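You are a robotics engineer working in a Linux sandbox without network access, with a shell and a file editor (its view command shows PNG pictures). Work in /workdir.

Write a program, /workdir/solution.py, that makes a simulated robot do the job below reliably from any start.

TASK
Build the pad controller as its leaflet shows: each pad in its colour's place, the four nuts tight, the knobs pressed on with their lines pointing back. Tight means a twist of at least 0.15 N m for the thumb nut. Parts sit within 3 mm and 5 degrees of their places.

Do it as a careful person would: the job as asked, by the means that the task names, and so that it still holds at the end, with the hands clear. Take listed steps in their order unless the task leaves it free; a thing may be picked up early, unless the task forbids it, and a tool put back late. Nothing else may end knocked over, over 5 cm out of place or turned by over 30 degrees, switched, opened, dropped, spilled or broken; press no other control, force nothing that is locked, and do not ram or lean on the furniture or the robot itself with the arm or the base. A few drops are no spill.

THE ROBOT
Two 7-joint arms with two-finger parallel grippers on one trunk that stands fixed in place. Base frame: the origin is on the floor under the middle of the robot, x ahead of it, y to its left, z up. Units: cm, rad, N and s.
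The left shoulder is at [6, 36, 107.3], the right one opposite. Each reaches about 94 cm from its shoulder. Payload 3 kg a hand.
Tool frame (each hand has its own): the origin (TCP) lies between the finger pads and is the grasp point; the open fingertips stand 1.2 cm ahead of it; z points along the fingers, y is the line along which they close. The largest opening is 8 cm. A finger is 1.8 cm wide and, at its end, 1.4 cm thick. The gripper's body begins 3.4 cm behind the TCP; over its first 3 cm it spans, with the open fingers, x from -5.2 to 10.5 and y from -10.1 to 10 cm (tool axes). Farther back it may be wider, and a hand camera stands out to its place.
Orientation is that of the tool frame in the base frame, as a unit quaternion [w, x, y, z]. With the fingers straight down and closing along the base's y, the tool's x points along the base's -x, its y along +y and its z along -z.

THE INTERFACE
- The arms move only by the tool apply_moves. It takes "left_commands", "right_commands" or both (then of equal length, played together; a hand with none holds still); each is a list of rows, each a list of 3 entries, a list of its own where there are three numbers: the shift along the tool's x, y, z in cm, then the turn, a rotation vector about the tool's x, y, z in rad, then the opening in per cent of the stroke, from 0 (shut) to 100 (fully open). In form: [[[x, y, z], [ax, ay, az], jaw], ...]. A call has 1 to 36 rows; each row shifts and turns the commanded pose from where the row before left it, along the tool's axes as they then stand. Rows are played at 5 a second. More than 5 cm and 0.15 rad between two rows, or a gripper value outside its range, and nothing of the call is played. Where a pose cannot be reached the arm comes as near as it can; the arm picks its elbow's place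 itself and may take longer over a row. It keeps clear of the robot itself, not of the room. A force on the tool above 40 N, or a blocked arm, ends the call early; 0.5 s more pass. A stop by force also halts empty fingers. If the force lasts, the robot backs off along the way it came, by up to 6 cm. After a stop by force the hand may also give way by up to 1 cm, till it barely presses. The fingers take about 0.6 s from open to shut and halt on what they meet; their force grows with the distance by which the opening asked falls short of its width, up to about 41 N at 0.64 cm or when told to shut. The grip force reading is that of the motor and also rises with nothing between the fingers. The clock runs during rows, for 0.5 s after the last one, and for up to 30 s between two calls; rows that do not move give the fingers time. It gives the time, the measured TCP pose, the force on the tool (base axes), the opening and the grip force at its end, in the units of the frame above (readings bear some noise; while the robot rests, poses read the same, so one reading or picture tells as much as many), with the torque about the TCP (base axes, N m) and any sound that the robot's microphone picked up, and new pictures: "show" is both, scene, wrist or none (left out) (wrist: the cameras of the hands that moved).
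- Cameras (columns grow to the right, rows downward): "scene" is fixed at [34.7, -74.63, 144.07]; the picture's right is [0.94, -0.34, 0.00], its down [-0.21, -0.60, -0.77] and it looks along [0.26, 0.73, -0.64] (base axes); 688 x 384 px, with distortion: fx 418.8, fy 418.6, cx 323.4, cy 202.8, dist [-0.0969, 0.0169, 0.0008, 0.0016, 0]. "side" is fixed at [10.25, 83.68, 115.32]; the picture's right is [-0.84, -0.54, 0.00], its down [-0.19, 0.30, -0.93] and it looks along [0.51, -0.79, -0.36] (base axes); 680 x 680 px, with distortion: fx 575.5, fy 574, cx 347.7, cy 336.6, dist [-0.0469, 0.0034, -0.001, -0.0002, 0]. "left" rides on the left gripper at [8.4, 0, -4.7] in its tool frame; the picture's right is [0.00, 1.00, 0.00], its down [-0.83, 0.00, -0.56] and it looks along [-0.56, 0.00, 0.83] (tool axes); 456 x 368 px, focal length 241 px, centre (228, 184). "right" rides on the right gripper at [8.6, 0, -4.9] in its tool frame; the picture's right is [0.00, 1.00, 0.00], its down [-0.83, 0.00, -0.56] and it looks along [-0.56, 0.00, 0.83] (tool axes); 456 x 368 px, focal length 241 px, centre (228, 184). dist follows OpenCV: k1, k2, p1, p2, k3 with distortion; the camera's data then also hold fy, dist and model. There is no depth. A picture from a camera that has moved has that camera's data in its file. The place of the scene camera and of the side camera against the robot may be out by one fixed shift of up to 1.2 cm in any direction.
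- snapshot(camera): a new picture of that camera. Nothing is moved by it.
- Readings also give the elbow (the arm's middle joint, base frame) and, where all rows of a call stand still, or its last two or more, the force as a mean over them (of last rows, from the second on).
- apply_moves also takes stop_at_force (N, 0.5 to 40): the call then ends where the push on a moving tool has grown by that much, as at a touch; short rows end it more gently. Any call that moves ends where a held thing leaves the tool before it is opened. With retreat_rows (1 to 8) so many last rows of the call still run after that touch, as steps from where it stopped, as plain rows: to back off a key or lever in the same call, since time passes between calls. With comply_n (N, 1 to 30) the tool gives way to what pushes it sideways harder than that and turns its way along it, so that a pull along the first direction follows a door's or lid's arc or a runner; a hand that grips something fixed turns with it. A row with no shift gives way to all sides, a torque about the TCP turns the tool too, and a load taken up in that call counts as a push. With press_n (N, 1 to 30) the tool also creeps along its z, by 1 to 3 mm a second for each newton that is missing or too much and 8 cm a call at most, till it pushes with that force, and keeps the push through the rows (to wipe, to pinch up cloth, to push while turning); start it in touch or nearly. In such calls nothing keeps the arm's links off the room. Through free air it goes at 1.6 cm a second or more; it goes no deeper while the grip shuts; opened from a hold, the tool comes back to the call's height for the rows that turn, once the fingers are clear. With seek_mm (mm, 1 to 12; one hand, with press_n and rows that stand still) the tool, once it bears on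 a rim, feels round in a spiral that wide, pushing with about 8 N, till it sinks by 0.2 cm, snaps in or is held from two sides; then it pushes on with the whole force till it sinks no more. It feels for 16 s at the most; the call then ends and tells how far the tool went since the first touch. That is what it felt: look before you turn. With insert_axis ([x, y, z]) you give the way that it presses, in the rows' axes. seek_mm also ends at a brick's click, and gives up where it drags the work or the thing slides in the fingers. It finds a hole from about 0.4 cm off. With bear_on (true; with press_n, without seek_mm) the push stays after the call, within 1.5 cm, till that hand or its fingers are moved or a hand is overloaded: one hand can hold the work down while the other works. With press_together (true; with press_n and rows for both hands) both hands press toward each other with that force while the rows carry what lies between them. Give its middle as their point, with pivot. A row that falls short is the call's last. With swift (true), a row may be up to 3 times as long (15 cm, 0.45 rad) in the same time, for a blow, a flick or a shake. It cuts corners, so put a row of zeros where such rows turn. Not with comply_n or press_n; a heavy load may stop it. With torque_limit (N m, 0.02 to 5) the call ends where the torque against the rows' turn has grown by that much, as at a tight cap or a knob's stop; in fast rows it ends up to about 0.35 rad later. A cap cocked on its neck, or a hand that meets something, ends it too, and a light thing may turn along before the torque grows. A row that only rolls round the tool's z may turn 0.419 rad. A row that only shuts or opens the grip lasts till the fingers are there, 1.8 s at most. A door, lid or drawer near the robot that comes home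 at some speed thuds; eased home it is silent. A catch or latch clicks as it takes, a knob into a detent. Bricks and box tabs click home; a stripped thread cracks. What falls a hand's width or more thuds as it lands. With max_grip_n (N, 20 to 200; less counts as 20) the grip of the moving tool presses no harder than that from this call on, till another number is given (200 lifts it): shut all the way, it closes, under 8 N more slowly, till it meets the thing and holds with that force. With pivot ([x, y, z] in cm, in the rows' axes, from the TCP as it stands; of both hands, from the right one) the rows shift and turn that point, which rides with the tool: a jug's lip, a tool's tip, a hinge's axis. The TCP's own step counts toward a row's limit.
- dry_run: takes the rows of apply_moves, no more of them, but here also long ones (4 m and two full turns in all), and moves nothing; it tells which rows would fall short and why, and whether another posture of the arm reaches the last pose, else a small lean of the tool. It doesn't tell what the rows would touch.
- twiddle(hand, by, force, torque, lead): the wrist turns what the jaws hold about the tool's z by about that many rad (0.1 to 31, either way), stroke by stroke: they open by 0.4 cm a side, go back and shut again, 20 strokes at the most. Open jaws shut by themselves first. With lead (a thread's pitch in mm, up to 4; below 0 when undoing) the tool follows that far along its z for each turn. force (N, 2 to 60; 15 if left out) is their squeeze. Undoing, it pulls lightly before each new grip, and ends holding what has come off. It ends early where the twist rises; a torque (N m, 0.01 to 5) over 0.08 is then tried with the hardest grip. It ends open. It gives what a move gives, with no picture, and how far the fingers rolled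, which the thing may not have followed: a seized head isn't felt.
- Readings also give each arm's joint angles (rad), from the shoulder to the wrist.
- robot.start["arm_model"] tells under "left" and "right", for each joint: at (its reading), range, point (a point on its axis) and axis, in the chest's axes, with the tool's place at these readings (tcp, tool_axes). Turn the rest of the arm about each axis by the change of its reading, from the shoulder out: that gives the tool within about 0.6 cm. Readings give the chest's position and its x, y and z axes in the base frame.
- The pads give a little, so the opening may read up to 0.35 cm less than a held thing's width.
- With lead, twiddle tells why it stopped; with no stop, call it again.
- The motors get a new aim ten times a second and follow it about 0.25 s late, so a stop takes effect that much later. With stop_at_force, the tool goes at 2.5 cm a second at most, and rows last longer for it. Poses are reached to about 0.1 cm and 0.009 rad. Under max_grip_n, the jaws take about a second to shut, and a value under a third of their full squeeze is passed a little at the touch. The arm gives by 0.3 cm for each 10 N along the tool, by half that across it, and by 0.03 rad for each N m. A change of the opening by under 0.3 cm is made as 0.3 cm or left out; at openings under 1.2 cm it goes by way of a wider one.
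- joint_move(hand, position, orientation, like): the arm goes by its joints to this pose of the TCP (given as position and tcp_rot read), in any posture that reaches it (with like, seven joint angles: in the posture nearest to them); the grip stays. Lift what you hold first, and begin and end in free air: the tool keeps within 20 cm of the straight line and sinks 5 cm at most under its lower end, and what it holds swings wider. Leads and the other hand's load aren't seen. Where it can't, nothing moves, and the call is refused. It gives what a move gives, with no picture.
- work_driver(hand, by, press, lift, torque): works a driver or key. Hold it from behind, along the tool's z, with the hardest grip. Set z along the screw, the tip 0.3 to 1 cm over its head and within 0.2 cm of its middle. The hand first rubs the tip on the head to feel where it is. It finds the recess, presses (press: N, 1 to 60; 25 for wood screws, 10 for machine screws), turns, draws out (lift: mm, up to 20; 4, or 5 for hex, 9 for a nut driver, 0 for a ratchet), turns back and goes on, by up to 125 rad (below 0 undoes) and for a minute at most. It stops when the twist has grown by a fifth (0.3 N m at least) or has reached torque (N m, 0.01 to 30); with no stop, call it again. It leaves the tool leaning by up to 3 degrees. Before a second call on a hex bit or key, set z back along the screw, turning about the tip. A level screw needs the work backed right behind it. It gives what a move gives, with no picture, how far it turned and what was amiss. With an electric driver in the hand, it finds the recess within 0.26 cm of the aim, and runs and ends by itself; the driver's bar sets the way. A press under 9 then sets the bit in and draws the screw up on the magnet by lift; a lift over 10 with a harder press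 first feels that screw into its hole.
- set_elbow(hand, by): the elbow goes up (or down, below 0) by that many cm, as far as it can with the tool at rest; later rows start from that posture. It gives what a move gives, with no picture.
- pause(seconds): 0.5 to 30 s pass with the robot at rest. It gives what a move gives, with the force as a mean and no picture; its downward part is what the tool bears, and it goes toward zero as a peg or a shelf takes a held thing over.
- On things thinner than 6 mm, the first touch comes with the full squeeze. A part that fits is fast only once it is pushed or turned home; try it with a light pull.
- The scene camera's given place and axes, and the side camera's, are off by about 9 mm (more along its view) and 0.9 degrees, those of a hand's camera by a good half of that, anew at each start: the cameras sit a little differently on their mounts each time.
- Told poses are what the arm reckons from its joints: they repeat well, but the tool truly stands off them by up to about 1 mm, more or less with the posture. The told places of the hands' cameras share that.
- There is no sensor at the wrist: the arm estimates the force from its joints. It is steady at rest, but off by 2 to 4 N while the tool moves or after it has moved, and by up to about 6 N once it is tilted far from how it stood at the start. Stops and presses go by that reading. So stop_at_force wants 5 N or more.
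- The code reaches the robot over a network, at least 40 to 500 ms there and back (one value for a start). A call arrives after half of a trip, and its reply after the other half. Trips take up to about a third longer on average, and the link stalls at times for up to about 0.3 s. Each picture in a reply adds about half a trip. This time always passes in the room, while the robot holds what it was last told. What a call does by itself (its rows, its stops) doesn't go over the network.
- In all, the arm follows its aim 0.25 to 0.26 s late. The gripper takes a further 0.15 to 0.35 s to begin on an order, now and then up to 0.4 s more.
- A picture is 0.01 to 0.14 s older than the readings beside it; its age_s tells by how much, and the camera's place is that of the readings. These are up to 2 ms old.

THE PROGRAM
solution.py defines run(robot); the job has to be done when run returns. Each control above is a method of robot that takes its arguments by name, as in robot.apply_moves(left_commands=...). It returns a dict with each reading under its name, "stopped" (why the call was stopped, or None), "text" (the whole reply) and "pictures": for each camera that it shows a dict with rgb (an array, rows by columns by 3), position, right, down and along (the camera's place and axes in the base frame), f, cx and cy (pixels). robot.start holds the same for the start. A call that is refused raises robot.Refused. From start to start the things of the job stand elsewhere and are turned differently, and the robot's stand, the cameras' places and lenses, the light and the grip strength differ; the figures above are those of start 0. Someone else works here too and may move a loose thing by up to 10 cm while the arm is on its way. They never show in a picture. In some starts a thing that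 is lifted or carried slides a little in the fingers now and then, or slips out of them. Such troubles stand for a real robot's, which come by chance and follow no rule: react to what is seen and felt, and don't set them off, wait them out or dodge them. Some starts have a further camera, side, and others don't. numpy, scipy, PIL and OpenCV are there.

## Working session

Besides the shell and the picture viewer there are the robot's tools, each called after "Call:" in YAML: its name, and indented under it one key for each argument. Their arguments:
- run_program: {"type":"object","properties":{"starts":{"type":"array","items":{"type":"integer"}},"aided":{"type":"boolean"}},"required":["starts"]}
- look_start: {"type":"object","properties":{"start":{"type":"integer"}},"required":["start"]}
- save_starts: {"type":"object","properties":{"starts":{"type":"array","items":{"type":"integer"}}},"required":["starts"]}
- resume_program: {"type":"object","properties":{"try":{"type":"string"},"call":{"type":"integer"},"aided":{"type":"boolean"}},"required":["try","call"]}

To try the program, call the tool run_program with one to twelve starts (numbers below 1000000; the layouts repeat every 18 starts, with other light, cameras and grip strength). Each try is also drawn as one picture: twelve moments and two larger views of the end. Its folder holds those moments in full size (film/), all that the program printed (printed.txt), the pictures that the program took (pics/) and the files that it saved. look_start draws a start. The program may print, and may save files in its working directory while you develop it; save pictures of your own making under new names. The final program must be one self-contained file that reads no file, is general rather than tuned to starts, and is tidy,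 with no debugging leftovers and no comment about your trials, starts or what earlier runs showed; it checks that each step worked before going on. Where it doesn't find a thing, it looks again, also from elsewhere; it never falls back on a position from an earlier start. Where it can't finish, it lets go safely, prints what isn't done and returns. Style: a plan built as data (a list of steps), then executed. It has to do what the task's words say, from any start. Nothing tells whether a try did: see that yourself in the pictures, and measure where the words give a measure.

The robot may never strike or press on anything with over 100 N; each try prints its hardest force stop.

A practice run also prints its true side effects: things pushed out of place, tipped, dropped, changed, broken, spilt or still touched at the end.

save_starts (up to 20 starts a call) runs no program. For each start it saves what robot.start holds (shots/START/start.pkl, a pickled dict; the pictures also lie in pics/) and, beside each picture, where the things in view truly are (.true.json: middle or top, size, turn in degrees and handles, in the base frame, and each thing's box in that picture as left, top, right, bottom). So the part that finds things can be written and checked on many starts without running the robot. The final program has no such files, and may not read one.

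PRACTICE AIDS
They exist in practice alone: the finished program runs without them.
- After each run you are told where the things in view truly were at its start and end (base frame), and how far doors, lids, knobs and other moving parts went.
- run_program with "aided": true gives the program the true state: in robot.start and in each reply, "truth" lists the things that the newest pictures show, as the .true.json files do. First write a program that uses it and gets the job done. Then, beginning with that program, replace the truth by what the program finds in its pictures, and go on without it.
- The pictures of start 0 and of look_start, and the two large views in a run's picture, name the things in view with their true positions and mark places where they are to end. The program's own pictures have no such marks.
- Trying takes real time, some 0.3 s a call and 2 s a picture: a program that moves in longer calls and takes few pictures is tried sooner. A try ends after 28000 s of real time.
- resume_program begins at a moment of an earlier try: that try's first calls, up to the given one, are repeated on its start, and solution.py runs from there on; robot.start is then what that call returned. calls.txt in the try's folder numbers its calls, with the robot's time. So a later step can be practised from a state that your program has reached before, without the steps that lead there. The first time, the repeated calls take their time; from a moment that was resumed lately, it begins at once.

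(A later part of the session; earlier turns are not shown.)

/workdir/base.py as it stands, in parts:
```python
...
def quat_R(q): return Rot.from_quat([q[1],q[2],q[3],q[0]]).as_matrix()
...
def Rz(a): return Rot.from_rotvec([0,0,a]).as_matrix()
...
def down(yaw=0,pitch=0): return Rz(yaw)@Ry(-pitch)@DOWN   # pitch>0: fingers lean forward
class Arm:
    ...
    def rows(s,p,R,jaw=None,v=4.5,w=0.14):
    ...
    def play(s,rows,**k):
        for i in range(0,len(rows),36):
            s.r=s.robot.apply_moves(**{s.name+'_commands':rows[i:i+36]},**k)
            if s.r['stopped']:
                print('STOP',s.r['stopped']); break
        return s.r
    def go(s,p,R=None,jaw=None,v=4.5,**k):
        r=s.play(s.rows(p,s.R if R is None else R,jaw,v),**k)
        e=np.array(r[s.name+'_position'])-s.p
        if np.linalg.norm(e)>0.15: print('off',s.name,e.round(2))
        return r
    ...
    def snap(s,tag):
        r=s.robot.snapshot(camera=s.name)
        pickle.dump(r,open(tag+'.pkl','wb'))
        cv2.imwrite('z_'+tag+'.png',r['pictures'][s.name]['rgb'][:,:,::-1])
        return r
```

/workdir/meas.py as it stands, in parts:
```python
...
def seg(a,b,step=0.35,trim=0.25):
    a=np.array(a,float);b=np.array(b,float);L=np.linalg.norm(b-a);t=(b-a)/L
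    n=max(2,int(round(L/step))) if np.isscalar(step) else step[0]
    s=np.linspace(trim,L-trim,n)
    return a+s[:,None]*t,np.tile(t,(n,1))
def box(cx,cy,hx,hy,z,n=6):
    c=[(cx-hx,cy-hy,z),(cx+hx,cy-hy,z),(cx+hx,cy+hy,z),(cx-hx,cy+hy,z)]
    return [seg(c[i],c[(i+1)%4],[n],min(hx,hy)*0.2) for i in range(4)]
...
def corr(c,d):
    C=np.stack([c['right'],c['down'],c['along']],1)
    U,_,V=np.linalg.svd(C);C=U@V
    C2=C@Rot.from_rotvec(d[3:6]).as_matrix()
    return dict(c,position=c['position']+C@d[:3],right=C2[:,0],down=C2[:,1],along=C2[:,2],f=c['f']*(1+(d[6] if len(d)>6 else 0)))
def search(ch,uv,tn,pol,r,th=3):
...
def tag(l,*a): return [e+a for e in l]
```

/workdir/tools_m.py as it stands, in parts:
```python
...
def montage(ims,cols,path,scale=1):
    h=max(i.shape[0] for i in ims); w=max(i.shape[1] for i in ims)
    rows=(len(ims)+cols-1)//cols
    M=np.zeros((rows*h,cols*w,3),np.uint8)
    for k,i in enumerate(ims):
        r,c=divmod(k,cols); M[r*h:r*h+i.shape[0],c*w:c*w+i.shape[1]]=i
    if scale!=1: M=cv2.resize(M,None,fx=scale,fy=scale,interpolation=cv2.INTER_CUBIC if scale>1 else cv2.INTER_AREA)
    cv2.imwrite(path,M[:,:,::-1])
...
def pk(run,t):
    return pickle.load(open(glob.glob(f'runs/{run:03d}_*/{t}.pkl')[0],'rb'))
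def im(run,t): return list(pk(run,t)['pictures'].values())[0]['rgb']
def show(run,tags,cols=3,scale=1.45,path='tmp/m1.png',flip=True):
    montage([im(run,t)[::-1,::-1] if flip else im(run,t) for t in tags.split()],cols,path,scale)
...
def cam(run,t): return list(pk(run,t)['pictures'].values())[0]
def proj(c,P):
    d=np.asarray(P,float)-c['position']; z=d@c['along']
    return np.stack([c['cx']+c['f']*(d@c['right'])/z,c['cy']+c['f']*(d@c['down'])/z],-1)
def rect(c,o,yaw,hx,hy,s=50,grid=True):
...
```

View /workdir/tmp/m1.png

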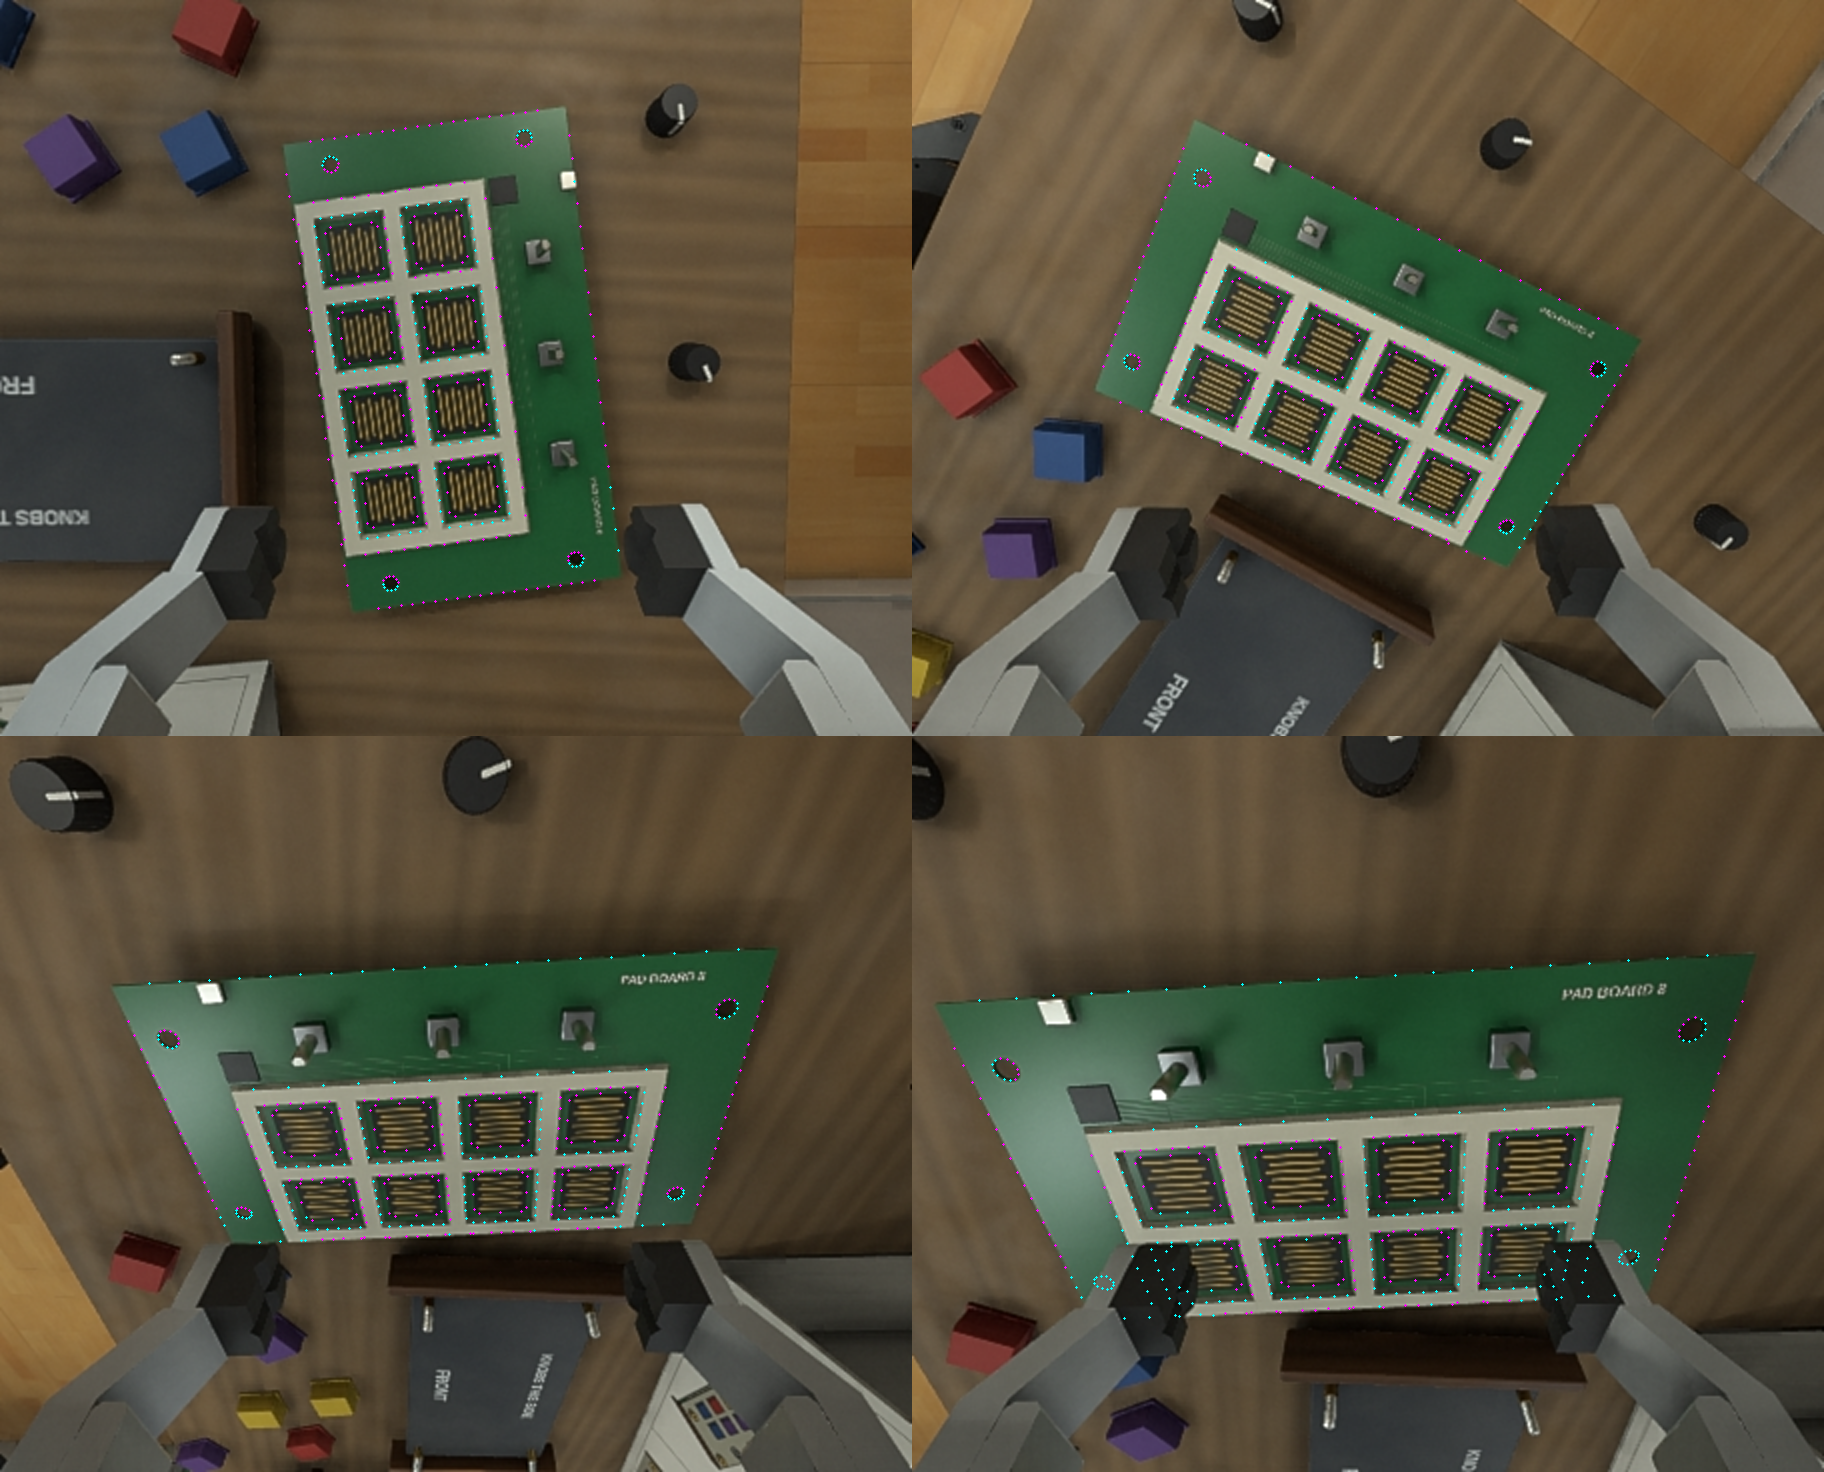

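```bash
cd /workdir && cat > m2.py <<'E'
from meas import *
dL=np.array([0.0398,-0.0047,-1.4246,-0.0056,0.0027,0.0087]);dR=np.array([0.0326,0.0611,-0.5216,0.004,0.0049,0.0065])
def cc(run,t):
    h=list(pk(run,t)['pictures'])[0]; return corr(cam(run,t),dL if h=='left' else dR)
def ray(c,u,v):
    d=c['along']+c['right']*(u-c['cx'])/c['f']+c['down']*(v-c['cy'])/c['f'];return d/np.linalg.norm(d)
def elev(c,o,hx=2.2,z0=73.6,z1=79,s=90,gain=1.6):
    # vertical plane through o facing the camera
    o=np.array([o[0],o[1],0.]);n=o-c['position'];n[2]=0;n/=np.linalg.norm(n);t=np.array([n[1],-n[0],0])
    xs=np.arange(-hx*s,hx*s+1)/s; zs=z1-np.arange((z1-z0)*s+1)/s
    X,Z=np.meshgrid(xs,zs);P=o+X[...,None]*t+Z[...,None]*np.array([0,0,1])
    uv=(proj(c,P)-0.5).astype(np.float32)
    I=np.clip(cv2.remap(c['rgb'],uv[...,0],uv[...,1],cv2.INTER_CUBIC)*gain,0,255).astype(np.uint8)
    J=I.copy()
    for x in np.arange(-2,2.1,0.5):
        u=int((x+hx)*s); cv2.line(J,(u,0),(u,I.shape[0]),(255,0,255),1)
    for z in np.arange(74,z1,0.5):
        u=int((z1-z)*s); cv2.line(J,(0,u),(I.shape[1],u),(255,0,255),1); cv2.putText(I,str(z),(2,u-2),0,0.45,(255,255,0))
    return cv2.addWeighted(I,.75,J,.25,0)
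def base(x):
    m=tag(box(0,0,x['hx'],x['hy'],0,20),0,0)
    return [m[0],m[2]]+tag([seg((s*x['cx'],-6,x['cz']),(s*x['cx'],6,x['cz']),[12]) for s in (-1,1)],0,0,1)
if __name__=='__main__':
    c=cc(4,'c0');c2=cc(4,'c4');c3=cc(3,'case1');c4=cc(4,'c3')
    montage([np.clip(rect(k,np.array([73,8,75.4]),np.radians(-90),15,9,33)*1.5,0,255).astype(np.uint8) for k in (c,c2,c3,c4)],2,'tmp/m1.png')
    B=lambda x,y: (np.array([68.908,32.828,0])+Rz(0.122)@[x,y,0])
    montage([elev(cc(4,'c1'),[68.1,19.3]),elev(cc(4,'c2'),[68.1,19.3]),elev(cc(4,'c5'),[68.1,-2.9]),elev(cc(4,'p0'),[68.1,19.3]),elev(cc(4,'p0'),[51,20]),
      elev(cc(4,'b4'),B(0,4.9)),elev(cc(4,'b6'),B(-5.2,4.9)),elev(cc(4,'b3'),B(0,4.9)),elev(cc(4,'n0'),[59.2,-33.25]),elev(cc(4,'k0'),[55.3,44.5])],5,'tmp/m2.png')
E
python3 m2.py
```

```text
(no output)
```

View /workdir/tmp/m1.png

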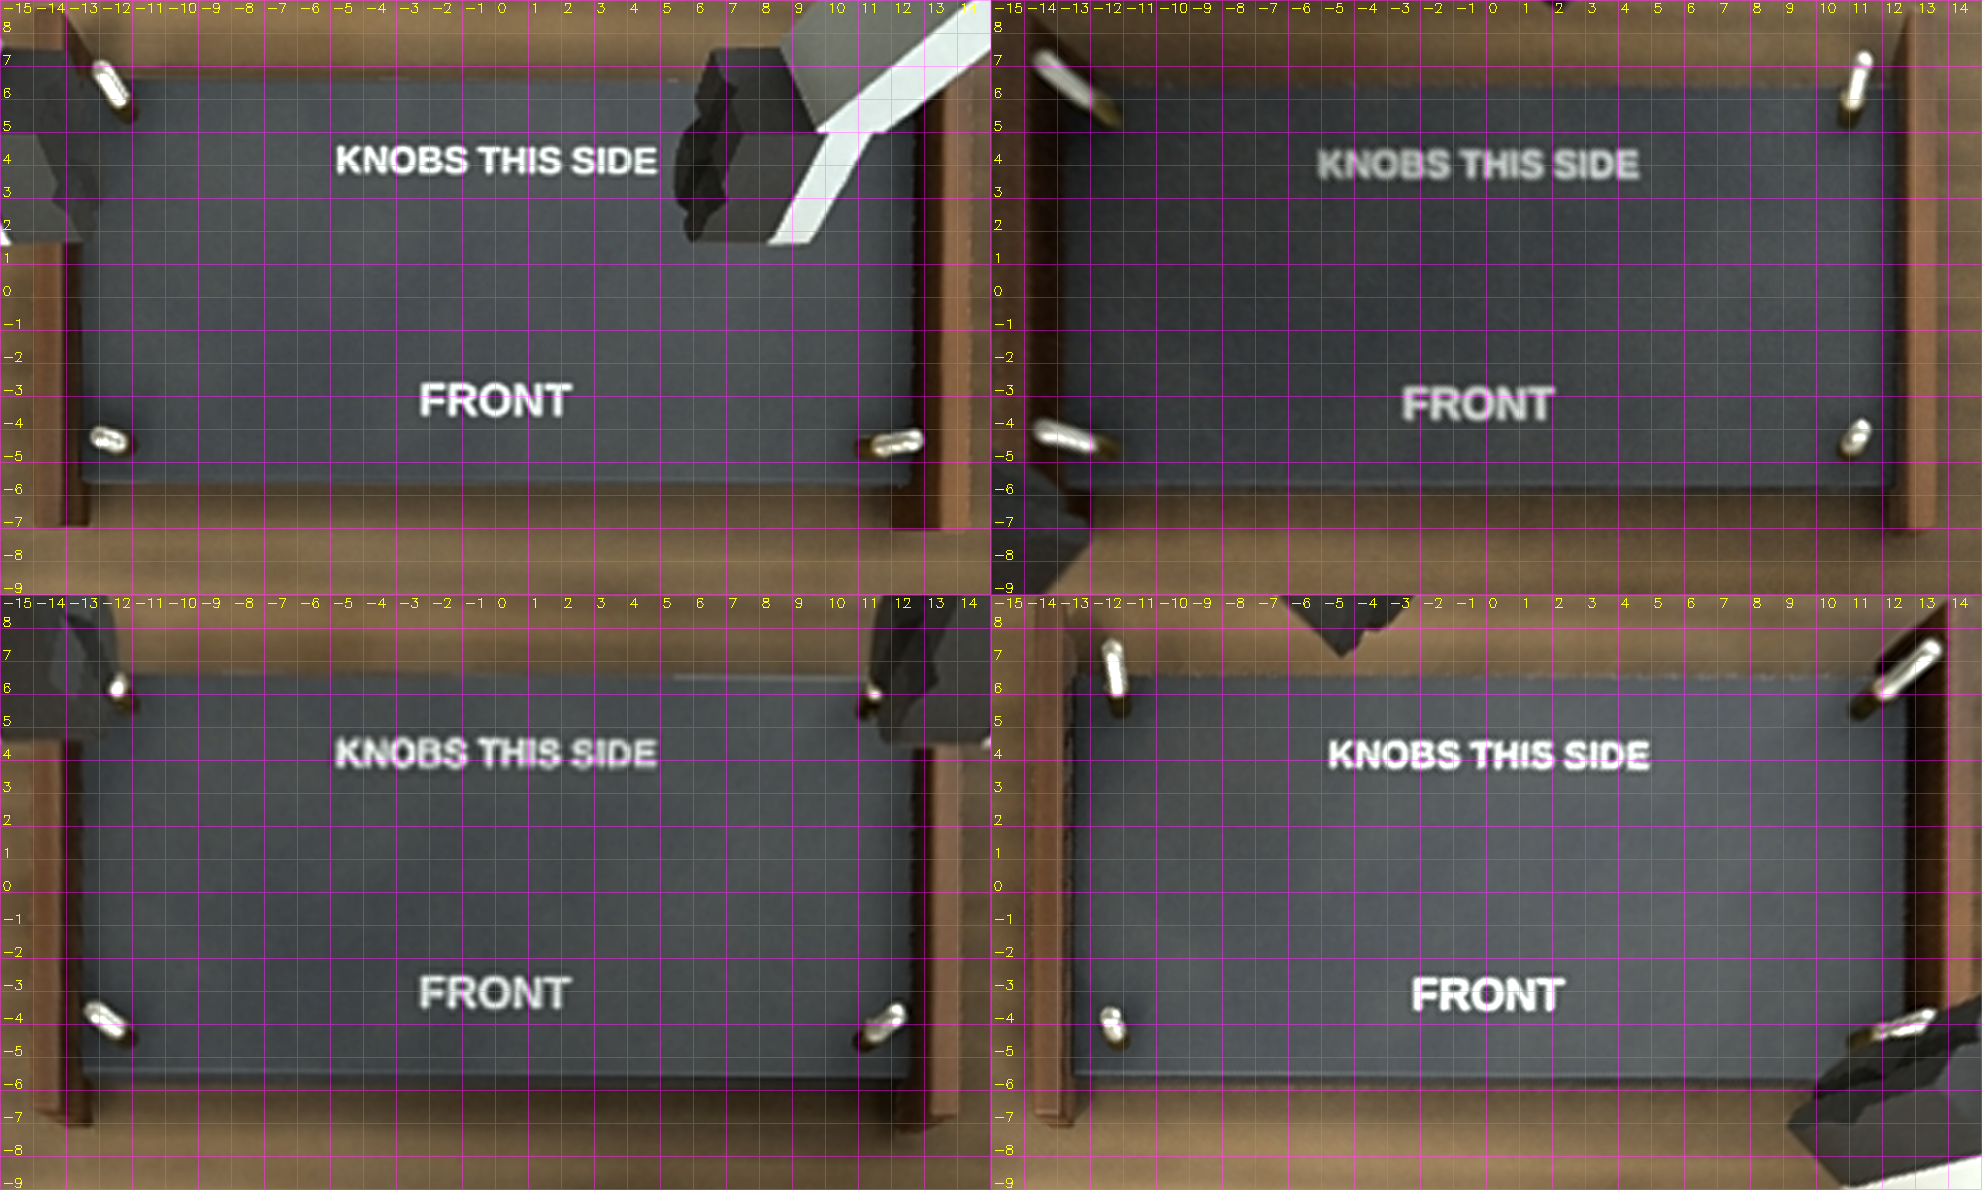

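View /workdir/tmp/m2.png

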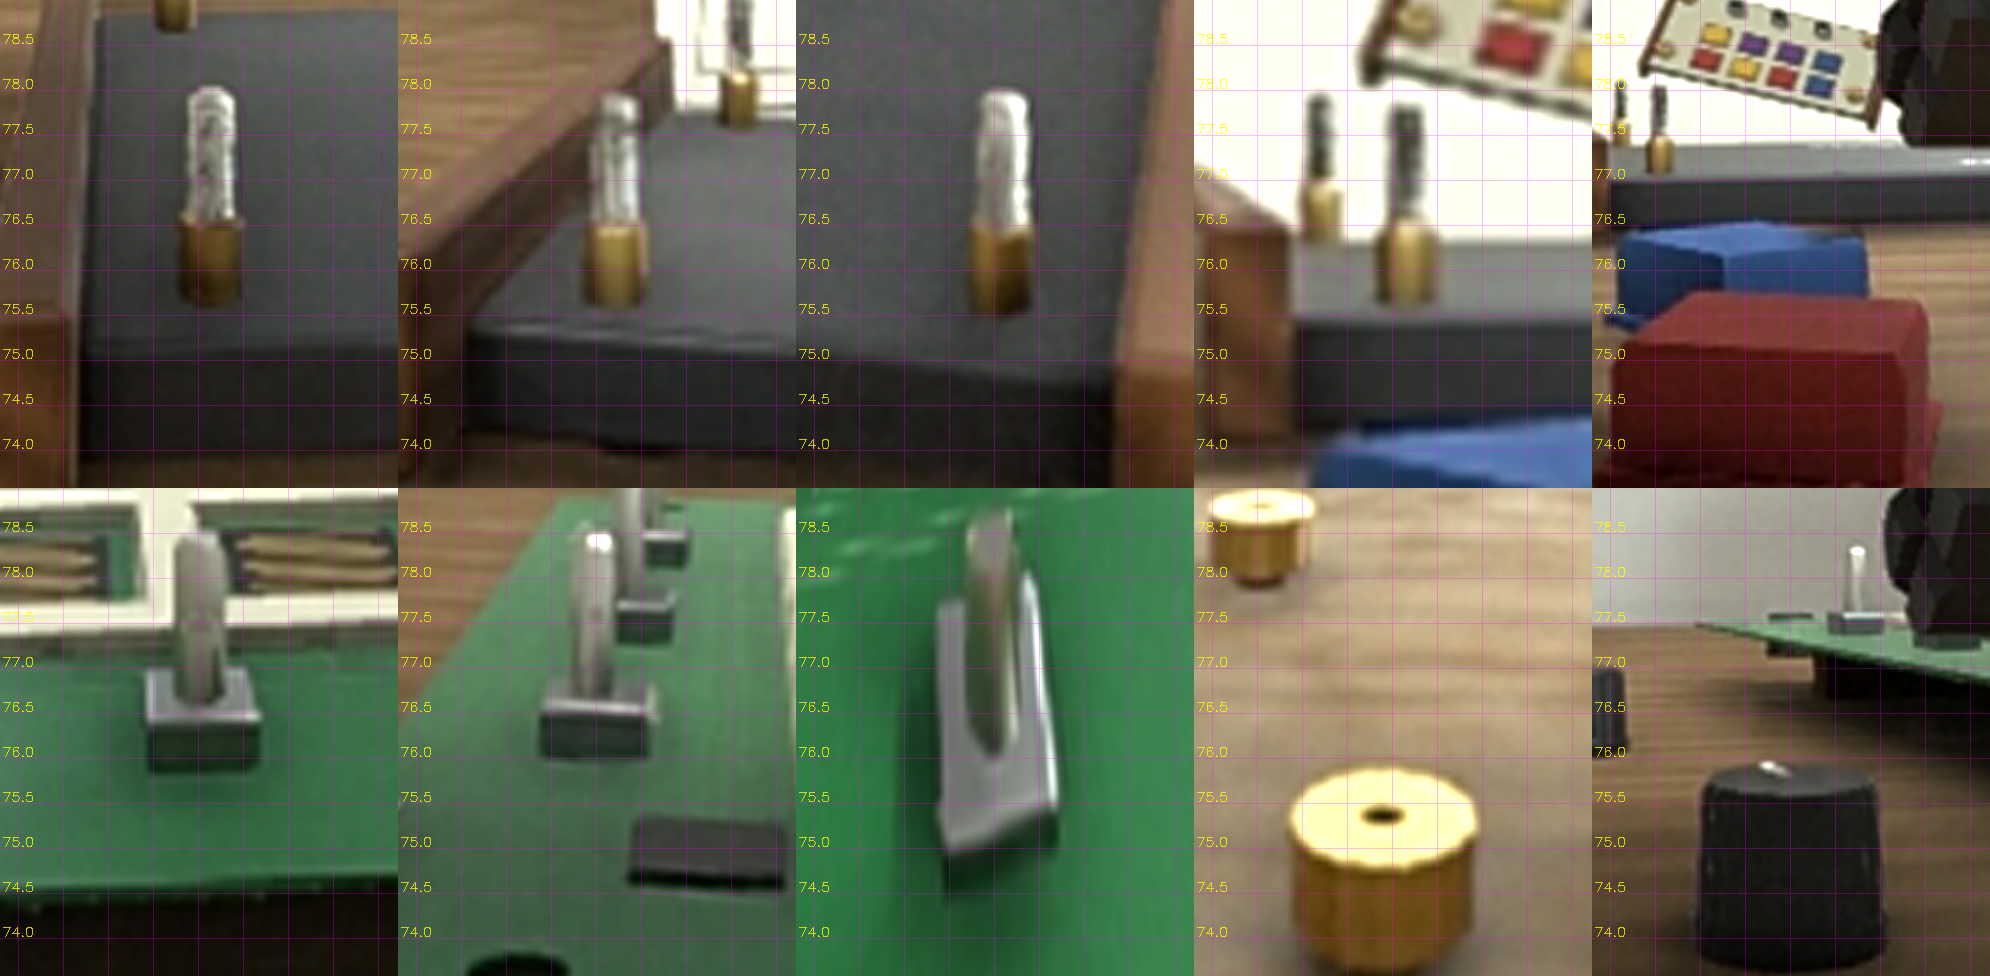

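```bash
cd /workdir && cat > ex1.py <<'E'
def run(robot):
    np.set_printoptions(suppress=True,linewidth=200)
    L=Arm(robot,'left');Rr=Arm(robot,'right')
    Rr.go([45,-35,105])
    def st(tag,r=None):
        r=r or L.r
        print(tag,'t',r['time_s'],'e',(np.array(r['left_position'])-L.p).round(2),'rot',Rot.from_matrix(quat_R(r['left_tcp_rot'])@L.R.T).as_rotvec().round(4),'F',r['left_wrist_force'],r['left_torque'],'w',r['left_width'],r['left_gripper_force'],r['stopped'])
    def camrot():
        c=robot.snapshot(camera='left')['pictures']['left']
        C=np.stack([c['right'],c['down'],c['along']],1)
        print('    cam in cmd',(L.R.T@(c['position']-L.p)).round(2),(L.R.T@C).round(4).ravel())
    camrot()
    L.go([56,32,90],down()); st('go'); camrot()
    for k in range(2): st('pause',robot.pause(seconds=0.5))
    camrot()
    for k in range(2): L.go(L.p); st('zero')
    for k in range(6): L.go(L.p+[0.03,0,0]); st('x+.03')
    for k in range(6): L.go(L.p+[-0.03,0.03,0]); st('x-.03 y+.03')
    camrot()
    for k in range(3): L.go(L.p,Rz(0.002)@L.R); st('yaw+.002'); camrot()
    for k in range(3): L.go(L.p,Rz(-0.002)@L.R); st('yaw-.002'); camrot()
    for k in range(3):
        L.go(L.p+[0,0,-5]); st('down5'); L.go(L.p+[0,0,5]); st('up5')
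    for k in range(2):
        L.go(L.p+[20,-20,0],Rz(-0.5)@L.R); st('far'); camrot(); L.go(L.p-[20,-20,0],Rz(0.5)@L.R); st('back'); camrot()
    L.go([49,32,77],jaw=0); st('low')
    L.go([49,32,75.6],jaw=0); st('low')
    for k in range(8): L.go(L.p+[0,0,-0.1]); st('z %.2f'%(L.p[2]-0.0))
    for k in range(2): L.go(L.p); st('zero')
    L.go(L.p+[0,0,2]); st('up')
    L.go(L.p+[0,0,-3],stop_at_force=6); st('touch'); print(L.r['text'])
    L.p=np.array(L.r['left_position']); L.go(L.p); st('zero');L.go(L.p+[0,0,2]); st('up')
    L.go(L.p+[0,0,-1.5]); st('dn')
    L.play(L.rows(L.p,L.R)*8,press_n=8); st('press'); print(L.r['text'])
    L.p=np.array(L.r['left_position']); L.go(L.p); st('zero');L.go(L.p+[0,0,2]); st('up')
    L.go([50,20,100],down(-1.57,0.9))
    Rr.go([50,-3,100],down(1.57,0.9))
    L.snap('ff'); Rr.snap('ff2')
    print(robot.dry_run(left_commands=[[[0,0,100],[0,0,0],50]]))
E
cat base.py ex1.py > solution.py
```

```text
(no output)
```

Call:
run_program:
  starts: [0]

```text
start 0: the program ran to its end; ended at 83 s after 73 calls; force stops 1, the hardest at 40 N; side effects: none; picture: runs/005_start0/film.png
truly, at the start (base frame, cm): pad circuit board middle [68.9, 32.8, 77.3], turned 7.0 degrees; face plate middle [67.0, -17.6, 76.1], turned 176.0 degrees; yellow drum pad middle [61.4, 3.8, 74.7], turned -79.0 degrees; purple drum pad middle [57.6, 12.1, 74.7], turned 33.0 degrees; purple drum pad middle [48.4, -8.2, 74.7], turned -61.0 degrees; blue drum pad middle [50.4, 7.8, 74.7], turned 64.0 degrees; red drum pad middle [51.0, 20.0, 74.7], turned -24.0 degrees; yellow drum pad middle [55.3, 1.3, 74.7], turned 98.0 degrees; red drum pad middle [58.7, -4.8, 74.7], turned -67.0 degrees; blue drum pad middle [57.4, 19.2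, 74.7], turned 117.0 degrees; thumb nut middle [59.3, -33.3, 74.7], turned -135.0 degrees; thumb nut middle [65.3, -38.4, 74.7], turned 54.0 degrees; thumb nut middle [53.2, -37.6, 74.7], turned 56.0 degrees; thumb nut middle [71.3, -30.8, 74.7], turned 43.0 degrees; black knob middle [55.3, 44.5, 74.9], turned -83.0 degrees; black knob middle [68.8, 46.0, 74.9], turned -67.0 degrees
truly, at the end (base frame, cm): pad circuit board middle [68.9, 32.8, 77.3], turned 7.0 degrees; face plate middle [67.0, -17.6, 76.1], turned 176.0 degrees; yellow drum pad middle [61.4, 3.8, 74.7], turned -79.0 degrees; purple drum pad middle [57.6, 12.1, 74.7], turned 33.0 degrees; purple drum pad middle [48.4, -8.2, 74.7], turned -61.0 degrees; blue drum pad middle [50.4, 7.8, 74.7], turned 64.0 degrees; red drum pad middle [51.0, 20.0, 74.7], turned -24.0 degrees; yellow drum pad middle [55.3, 1.3, 74.7], turned 98.0 degrees; red drum pad middle [58.7, -4.8, 74.7], turned -67.0 degrees; blue drum pad middle [57.4, 19.2, 74.7], turned 117.0 degrees; thumb nut middle [59.3, -33.3, 74.7], turned -135.0 degrees; thumb nut middle [65.3, -38.4, 74.7], turned 54.0 degrees; thumb nut middle [53.2, -37.6, 74.7], turned 56.0 degrees; thumb nut middle [71.3, -30.8, 74.7], turned 43.0 degrees; black knob middle [55.3, 44.5, 74.9], turned -83.0 degrees; black knob middle [68.8, 46.0, 74.9], turned -67.0 degrees
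ed pose now lies on the row's line, as far along as the tool got
zero t 68.8 e [0. 0. 0.] rot [ 0.     0.004 -0.   ] F [-0.6, 0.0, 0.6] [-0.14, 0.03, -0.17] w 0.0 31.0 None
up t 69.9 e [-0.02  0.01 -0.07] rot [ 0.     0.004 -0.   ] F [0.1, 0.6, -0.9] [-0.21, 0.04, -0.13] w 0.0 31.8 None
dn t 70.9 e [-0.07  0.02 -0.03] rot [ 0.     0.004 -0.   ] F [-0.7, -0.6, -0.1] [-0.04, -0.11, -0.07] w 0.0 30.9 None
STOP stopped in row 4 (left hand): the force on the tool passed its limit at 40 N (the readings are from after the stop); the commanded pose is now the measured one
press t 72.3 e [ 0.    0.01 -0.49] rot [ 0.     0.002 -0.   ] F [-0.5, 0.4, -0.2] [-0.19, 0.01, -0.12] w 1.01 0.1 stopped in row 4 (left hand): the force on the tool passed its limit at 40 N (the readings are from after the stop); the commanded pose is now the measured one
time_s: 72.3
left_position: [49.01, 31.95, 75.25]
left_tcp_rot: [-0.001, 0.0, 1.0, 0.0]
left_wrist_force: [-0.5, 0.4, -0.2]
left_mean force: [-0.79, -0.55, 1.53]
left_torque: [-0.19, 0.01, -0.12]
left_width: 1.01
left_gripper_force: 0.1
left_joint angles: [0.072, 0.424, 0.014, 2.567, -0.038, 0.152, 0.124]
left_elbow: [26.51, 34.38, 132.7]
right_position: [45.04, -34.92, 105.03]
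right_tcp_rot: [0.0, -0.001, 1.0, 0.0]
right_wrist_force: [0.6, -0.7, 1.3]
right_mean force: [0.82, 0.45, 0.98]
right_torque: [0.03, 0.08, 0.03]
right_width: 7.99
right_gripper_force: 0.0
right_joint angles: [0.339, -0.48, -0.297, 2.592, -0.161, 1.018, 0.155]
right_elbow: [-0.41, -40.82, 139.01]
left joints allow a turn about the tool's z of: [4.538, -2.793]
chest position: [-0.01, -0.01, 107.29]
chest axes: [[1.0, 0.0, 0.0], [0.0, 1.0, 0.0], [0.0, 0.0, 1.0]]
stops so far: 1, the hardest at 40 N
stopped in row 4 (left hand): the force on the tool passed its limit at 40 N (the readings are from after the stop); the commanded pose is now the measured one
zero t 73.3 e [ 0.    0.   -0.01] rot [ 0.     0.002 -0.   ] F [-0.7, 0.4, 0.3] [-0.18, -0.04, -0.12] w 0.0 0.1 None
up t 74.4 e [-0.05  0.02 -0.05] rot [ 0.     0.002 -0.   ] F [-1.3, -1.0, -2.0] [0.03, -0.11, -0.02] w 0.0 0.1 None
{'stopped': None, 'text': 'left hand would fall short: row 1 (row 1: joint 2 at its end (1 is at the shoulder); short by 34.6 cm and 0.0 rad; no clear posture reaches the last pose from here)', 'left hand would fall short': 'row 1 (row 1: joint 2 at its end (1 is at the shoulder); short by 34.6 cm and 0.0 rad; no clear posture reaches the last pose from here)', 'pictures': {}}
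```

```bash
cd /workdir && head -c 11000 runs/005_start0/printed.txt | cut -c1-210; python3 -c "
from tools_m import *
show(5,'ff ff2',2,2)"
```

```text
    cam in cmd [ 8.44  0.02 -4.7 ] [ 0.     -0.8271 -0.5621  1.     -0.0002  0.0002 -0.0003 -0.5621  0.8271]
go t 5.1 e [-0.01 -0.04  0.01] rot [ 0.002  0.004 -0.002] F [-0.7, 0.6, 0.1] [-0.26, 0.01, -0.13] w 7.99 0.1 None
    cam in cmd [ 8.43  0.   -4.66] [-0.0006 -0.8272 -0.562   1.     -0.0008  0.     -0.0005 -0.562   0.8272]
pause t 7.0 e [-0.01 -0.04 -0.03] rot [0.    0.002 0.   ] F [-0.1, 1.2, 0.0] [-0.36, 0.03, -0.15] w 7.99 0.1 None
pause t 8.3 e [-0.01 -0.04 -0.03] rot [0. 0. 0.] F [-0.1, 1.2, -0.1] [-0.36, 0.03, -0.14] w 7.99 0.0 None
    cam in cmd [ 8.45  0.01 -4.67] [-0.0001 -0.8269 -0.5624  1.     -0.0003  0.0002 -0.0004 -0.5624  0.8269]
zero t 9.8 e [-0.01 -0.04 -0.03] rot [0. 0. 0.] F [-0.1, 1.2, -0.1] [-0.36, 0.03, -0.13] w 7.99 0.0 None
zero t 10.9 e [-0.01 -0.04 -0.03] rot [0. 0. 0.] F [-0.2, 1.2, 0.0] [-0.36, 0.02, -0.14] w 7.99 0.1 None
x+.03 t 12.0 e [-0.04 -0.04 -0.03] rot [0. 0. 0.] F [0.0, 1.2, -0.1] [-0.36, 0.04, -0.13] w 7.99 0.0 None
x+.03 t 13.1 e [ 0.   -0.07 -0.01] rot [0.    0.002 0.   ] F [-0.4, 1.2, 0.4] [-0.3, -0.01, -0.14] w 7.99 0.0 None
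x+.03 t 14.1 e [-0.03 -0.06  0.01] rot [0. 0. 0.] F [-0.3, 1.1, 0.4] [-0.29, 0.0, -0.15] w 7.99 0.0 None
x+.03 t 15.2 e [-0.06 -0.06  0.  ] rot [0.    0.002 0.   ] F [-0.2, 1.1, 0.4] [-0.29, 0.0, -0.15] w 7.99 0.0 None
x+.03 t 16.2 e [-0.   -0.1  -0.01] rot [0.    0.002 0.   ] F [-1.2, 0.8, 0.5] [-0.25, -0.1, -0.15] w 7.99 0.1 None
x+.03 t 17.4 e [-0.  0.  0.] rot [0.    0.002 0.   ] F [-1.4, 0.8, 0.1] [-0.29, -0.11, -0.1] w 7.99 0.0 None
x-.03 y+.03 t 18.4 e [ 0.03 -0.03  0.  ] rot [0.    0.002 0.   ] F [-1.4, 0.8, 0.0] [-0.28, -0.11, -0.1] w 7.99 0.1 None
x-.03 y+.03 t 19.4 e [ 0.06 -0.06  0.  ] rot [0.    0.002 0.   ] F [-1.4, 0.8, 0.1] [-0.3, -0.12, -0.1] w 7.99 0.1 None
x-.03 y+.03 t 20.5 e [-0.01 -0.05  0.  ] rot [0. 0. 0.] F [-1.0, 0.7, 0.1] [-0.26, -0.06, -0.07] w 7.99 0.0 None
x-.03 y+.03 t 21.6 e [ 0.02 -0.09 -0.01] rot [0.    0.002 0.   ] F [-1.0, 0.7, 0.2] [-0.27, -0.06, -0.07] w 7.99 0.1 None
x-.03 y+.03 t 22.6 e [ 0.03 -0.02  0.  ] rot [0. 0. 0.] F [0.0, -0.1, 0.5] [-0.16, 0.03, -0.16] w 7.99 0.1 None
x-.03 y+.03 t 23.6 e [ 0.05 -0.07 -0.02] rot [0.    0.002 0.   ] F [-0.1, 0.3, 0.5] [-0.19, 0.01, -0.18] w 7.99 0.1 None
    cam in cmd [ 8.39 -0.03 -4.7 ] [-0.0002 -0.8269 -0.5623  1.     -0.0006  0.0004 -0.0007 -0.5623  0.8269]
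yaw+.002 t 25.2 e [ 0.05 -0.07 -0.01] rot [ 0.     0.    -0.002] F [0.1, 0.3, 0.5] [-0.21, 0.02, -0.17] w 7.99 0.0 None
    cam in cmd [ 8.39 -0.01 -4.7 ] [-0.0022 -0.8269 -0.5623  1.     -0.0023 -0.0007 -0.0007 -0.5623  0.8269]
yaw+.002 t 26.8 e [ 0.06 -0.07 -0.01] rot [ 0.     0.    -0.004] F [0.0, 0.2, 0.6] [-0.19, 0.01, -0.16] w 7.99 0.1 None
    cam in cmd [ 8.39  0.   -4.7 ] [-0.0042 -0.8269 -0.5623  1.     -0.0039 -0.0018 -0.0007 -0.5623  0.8269]
yaw+.002 t 28.4 e [ 0.06 -0.06 -0.01] rot [0.    0.    0.002] F [-0.2, -0.2, 0.2] [-0.14, -0.04, -0.14] w 7.99 0.1 None
    cam in cmd [ 8.41 -0.06 -4.68] [ 0.0025 -0.8269 -0.5624  1.      0.0018  0.0018 -0.0005 -0.5624  0.8269]
yaw-.002 t 29.9 e [ 0.06 -0.07 -0.01] rot [0.    0.    0.004] F [-0.2, -0.3, 0.2] [-0.12, -0.04, -0.14] w 7.99 0.1 None
    cam in cmd [ 8.41 -0.08 -4.68] [ 0.0044 -0.8269 -0.5624  1.      0.0034  0.0029 -0.0005 -0.5624  0.8269]
yaw-.002 t 31.4 e [ 0.05 -0.07 -0.01] rot [-0.     0.002 -0.002] F [0.1, -0.1, 0.3] [-0.09, -0.06, -0.13] w 7.99 0.1 None
    cam in cmd [ 8.4  -0.   -4.68] [-0.0023 -0.8268 -0.5624  1.     -0.0023 -0.0008 -0.0006 -0.5624  0.8268]
yaw-.002 t 33.0 e [ 0.05 -0.07 -0.01] rot [-0.     0.002 -0.   ] F [0.0, -0.1, 0.2] [-0.1, -0.07, -0.13] w 7.99 0.0 None
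    cam in cmd [ 8.4  -0.02 -4.68] [-0.0004 -0.8268 -0.5624  1.     -0.0007  0.0003 -0.0006 -0.5624  0.8268]
down5 t 34.7 e [ 0.03 -0.04  0.03] rot [ 0.  0. -0.] F [-2.2, 0.5, 2.0] [-0.18, -0.25, -0.09] w 7.99 0.1 None
up5 t 35.9 e [-0.03 -0.05  0.03] rot [ 0.  0. -0.] F [0.7, -0.1, -1.8] [0.02, 0.21, -0.1] w 7.99 0.0 None
down5 t 37.1 e [ 0.01 -0.04 -0.04] rot [-0.     0.002 -0.   ] F [-1.0, -0.3, 1.4] [-0.04, 0.02, -0.02] w 7.99 0.0 None
up5 t 38.4 e [ 0.   -0.06 -0.06] rot [-0.     0.002 -0.   ] F [-0.8, 0.4, -0.8] [0.06, -0.06, -0.23] w 7.99 0.1 None
down5 t 39.6 e [-0.05 -0.04 -0.04] rot [-0.     0.002 -0.   ] F [-1.2, 0.4, 0.7] [-0.19, -0.13, -0.06] w 7.99 0.0 None
up5 t 40.8 e [-0.02 -0.1  -0.02] rot [ 0.  0. -0.] F [0.0, 1.4, -1.3] [-0.27, 0.04, -0.07] w 7.99 0.0 None
far t 43.0 e [-0.06 -0.05  0.  ] rot [ 0.0049  0.0029 -0.0055] F [-1.2, 1.4, -0.3] [-0.24, -0.1, -0.19] w 7.99 0.1 None
    cam in cmd [ 8.47  0.   -4.7 ] [-0.0011 -0.8285 -0.56    1.     -0.002   0.001  -0.0019 -0.56    0.8285]
back t 45.9 e [-0.01 -0.    0.03] rot [-0.    -0.002 -0.002] F [0.3, 0.0, -0.7] [-0.15, 0.11, -0.12] w 7.99 0.1 None
    cam in cmd [ 8.46  0.03 -4.61] [-0.002  -0.8262 -0.5634  1.     -0.0021 -0.0005 -0.0008 -0.5634  0.8262]
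far t 48.7 e [ 0.04 -0.08 -0.01] rot [0.0073 0.0043 0.0028] F [-2.2, 0.8, -0.1] [-0.18, -0.18, -0.07] w 7.99 0.1 None
    cam in cmd [ 8.4  -0.11 -4.71] [ 0.0039 -0.8291 -0.5591  1.      0.0017  0.0043 -0.0026 -0.5591  0.8291]
back t 51.5 e [ 0.01 -0.01  0.03] rot [-0.004 -0.006  0.002] F [0.6, 0.1, -0.2] [-0.03, 0.08, -0.1] w 7.99 0.0 None
    cam in cmd [ 8.44  0.03 -4.68] [ 0.0017 -0.8247 -0.5655  1.      0.0022 -0.0002  0.0014 -0.5655  0.8247]
low t 53.5 e [-0.01 -0.06  0.05] rot [ 0.  0. -0.] F [-0.7, -0.3, 0.4] [-0.11, -0.06, -0.09] w 0.0 31.6 None
low t 54.6 e [ 0.03 -0.07 -0.03] rot [ 0.     0.004 -0.   ] F [0.5, 1.3, 0.4] [-0.24, 0.14, 0.18] w 0.0 32.2 None
z 75.50 t 55.6 e [ 0.01 -0.04 -0.02] rot [ 0.     0.004 -0.   ] F [1.4, 0.9, 1.0] [-0.15, 0.15, 0.12] w 0.0 32.0 None
z 75.40 t 56.7 e [ 0.01 -0.03 -0.02] rot [ 0.     0.004 -0.   ] F [0.9, 1.4, 0.8] [-0.2, 0.12, 0.11] w 0.0 31.6 None
z 75.30 t 57.7 e [-0.02 -0.03 -0.03] rot [ 0.     0.004 -0.   ] F [0.8, 2.0, 0.1] [-0.24, 0.15, 0.08] w 0.0 31.5 None
z 75.20 t 58.8 e [-0.02 -0.03  0.03] rot [ 0.     0.002 -0.   ] F [0.2, 2.0, 2.3] [-0.23, 0.11, 0.07] w 0.0 31.9 None
z 75.10 t 59.8 e [-0.02 -0.03  0.13] rot [ 0.     0.002 -0.   ] F [0.1, 2.0, 3.0] [-0.23, 0.11, 0.07] w 0.0 31.4 None
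off left [-0.02 -0.03  0.23]
z 75.00 t 60.8 e [-0.02 -0.03  0.23] rot [ 0.     0.002 -0.   ] F [-0.7, 2.2, 5.7] [-0.23, 0.09, 0.06] w 0.0 31.9 None
off left [-0.02 -0.03  0.33]
z 74.90 t 61.9 e [-0.02 -0.03  0.33] rot [ 0.     0.002 -0.   ] F [-1.7, 2.2, 8.5] [-0.24, 0.09, 0.08] w 0.0 31.2 None
off left [-0.02 -0.03  0.43]
z 74.80 t 62.9 e [-0.02 -0.03  0.43] rot [ 0.     0.002 -0.   ] F [-2.5, 2.3, 11.0] [-0.23, 0.12, 0.06] w 0.0 31.5 None
off left [-0.02 -0.03  0.43]
zero t 64.0 e [-0.02 -0.03  0.43] rot [ 0.     0.002 -0.   ] F [-2.5, 2.4, 11.0] [-0.23, 0.12, 0.08] w 0.0 32.2 None
off left [-0.02 -0.03  0.43]
zero t 65.0 e [-0.02 -0.03  0.43] rot [ 0.     0.002 -0.   ] F [-2.5, 2.4, 11.1] [-0.24, 0.13, 0.07] w 0.0 31.6 None
up t 66.0 e [ 0.04 -0.05 -0.06] rot [ 0.     0.004 -0.   ] F [0.2, 0.0, -0.9] [-0.15, 0.15, -0.06] w 0.0 32.1 None
STOP stopped in row 1 (left hand): the force on the tool changed by as much as was asked; the commanded pose now lies on the row's line, as far along as the tool got
off left [ 0.01 -0.06  1.44]
touch t 67.8 e [ 0.01 -0.06  1.44] rot [ 0.     0.004 -0.   ] F [-0.7, 0.0, 0.6] [-0.14, 0.02, -0.15] w 0.0 31.4 stopped in row 1 (left hand): the force on the tool changed by as much as was asked; the commande
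time_s: 67.8
left_position: [49.01, 31.94, 75.24]
left_tcp_rot: [-0.002, 0.0, 1.0, 0.0]
left_wrist_force: [-0.7, 0.0, 0.6]
left_torque: [-0.14, 0.02, -0.15]
left_width: 0.0
left_gripper_force: 31.4
left_joint angles: [0.072, 0.424, 0.014, 2.566, -0.038, 0.154, 0.124]
left_elbow: [26.5, 34.41, 132.71]
right_position: [45.03, -34.91, 105.03]
right_tcp_rot: [0.0, -0.001, 1.0, 0.0]
right_wrist_force: [0.8, 0.2, 0.3]
right_torque: [-0.12, 0.06, 0.05]
right_width: 7.99
right_gripper_force: 0.0
right_joint angles: [0.339, -0.48, -0.297, 2.592, -0.161, 1.018, 0.155]
right_elbow: [-0.39, -40.78, 139.0]
left joints allow a turn about the tool's z of: [4.538, -2.793]
chest position: [-0.01, -0.01, 107.29]
chest axes: [[1.0, 0.0, 0.0001], [0.0, 1.0, 0.0], [-0.0001, 0.0, 1.0]]
stopped in row 1 (left hand): the force on the tool changed by as much as was asked; the commanded pose now lies on the row's line, as far along as the tool got
zero t 68.8 e [0. 0. 0.] rot [ 0.     0.004 -0.   ] F [-0.6, 0.0, 0.6] [-0.14, 0.03, -0.17] w 0.0 31.0 None
up t 69.9 e [-0.02  0.01 -0.07] rot [ 0.     0.004 -0.   ] F [0.1, 0.6, -0.9] [-0.21, 0.04, -0.13] w 0.0 31.8 None
dn t 70.9 e [-0.07  0.02 -0.03] rot [ 0.     0.004 -0.   ] F [-0.7, -0.6, -0.1] [-0.04, -0.11, -0.07] w 0.0 30.9 None
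STOP stopped in row 4 (left hand): the force on the tool passed its limit at 40 N (the readings are from after the stop); the commanded pose is now the measured one
press t 72.3 e [ 0.    0.01 -0.49] rot [ 0.     0.002 -0.   ] F [-0.5, 0.4, -0.2] [-0.19, 0.01, -0.12] w 1.01 0.1 stopped in row 4 (left hand): the force on the tool passed its limit at 40 N (the readings are f
time_s: 72.3
left_position: [49.01, 31.95, 75.25]
left_tcp_rot: [-0.001, 0.0, 1.0, 0.0]
left_wrist_force: [-0.5, 0.4, -0.2]
left_mean force: [-0.79, -0.55, 1.53]
left_torque: [-0.19, 0.01, -0.12]
left_width: 1.01
left_gripper_force: 0.1
left_joint angles: [0.072, 0.424, 0.014, 2.567, -0.038, 0.152, 0.124]
left_elbow: [26.51, 34.38, 132.7]
right_position: [45.04, -34.92, 105.03]
right_tcp_rot: [0.0, -0.001, 1.0, 0.0]
right_wrist_force: [0.6, -0.7, 1.3]
right_mean force: [0.82, 0.45, 0.98]
right_torque: [0.03, 0.08, 0.03]
right_width: 7.99
right_gripper_force: 0.0
right_joint angles: [0.339, -0.48, -0.297, 2.592, -0.161, 1.018, 0.155]
right_elbow: [-0.41, -40.82, 139.01]
left joints allow a turn about the tool's z of: [4.538, -2.793]
chest position: [-0.01, -0.01, 107.29]
chest axes: [[1.0, 0.0, 0.0], [0.0, 1.0, 0.0], [0.0, 0.0, 1.0]]
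stops so far: 1, the hardest at 40 N
stopped in row 4 (left hand): the force on the tool passed its limit at 40 N (the readings are from after the stop); the commanded pose is now the measured one
zero t 73.3 e [ 0.    0.   -0.01] rot [ 0.     0.002 -0.   ] F [-0.7, 0.4, 0.3] [-0.18, -0.04, -0.12] w 0.0 0.1 None
up t 74.4 e [-0.05  0.02 -0.05] rot [ 0.     0.002 -0.   ] F [-1.3, -1.0, -2.0] [0.03, -0.11, -0.02] w 0.0 0.1 None
{'stopped': None, 'text': 'left hand would fall short: row 1 (row 1: joint 2 at its end (1 is at the shoulder); short by 34.6 cm and 0.0 rad; no clear posture reaches the last pose from here)', 'left hand would
```

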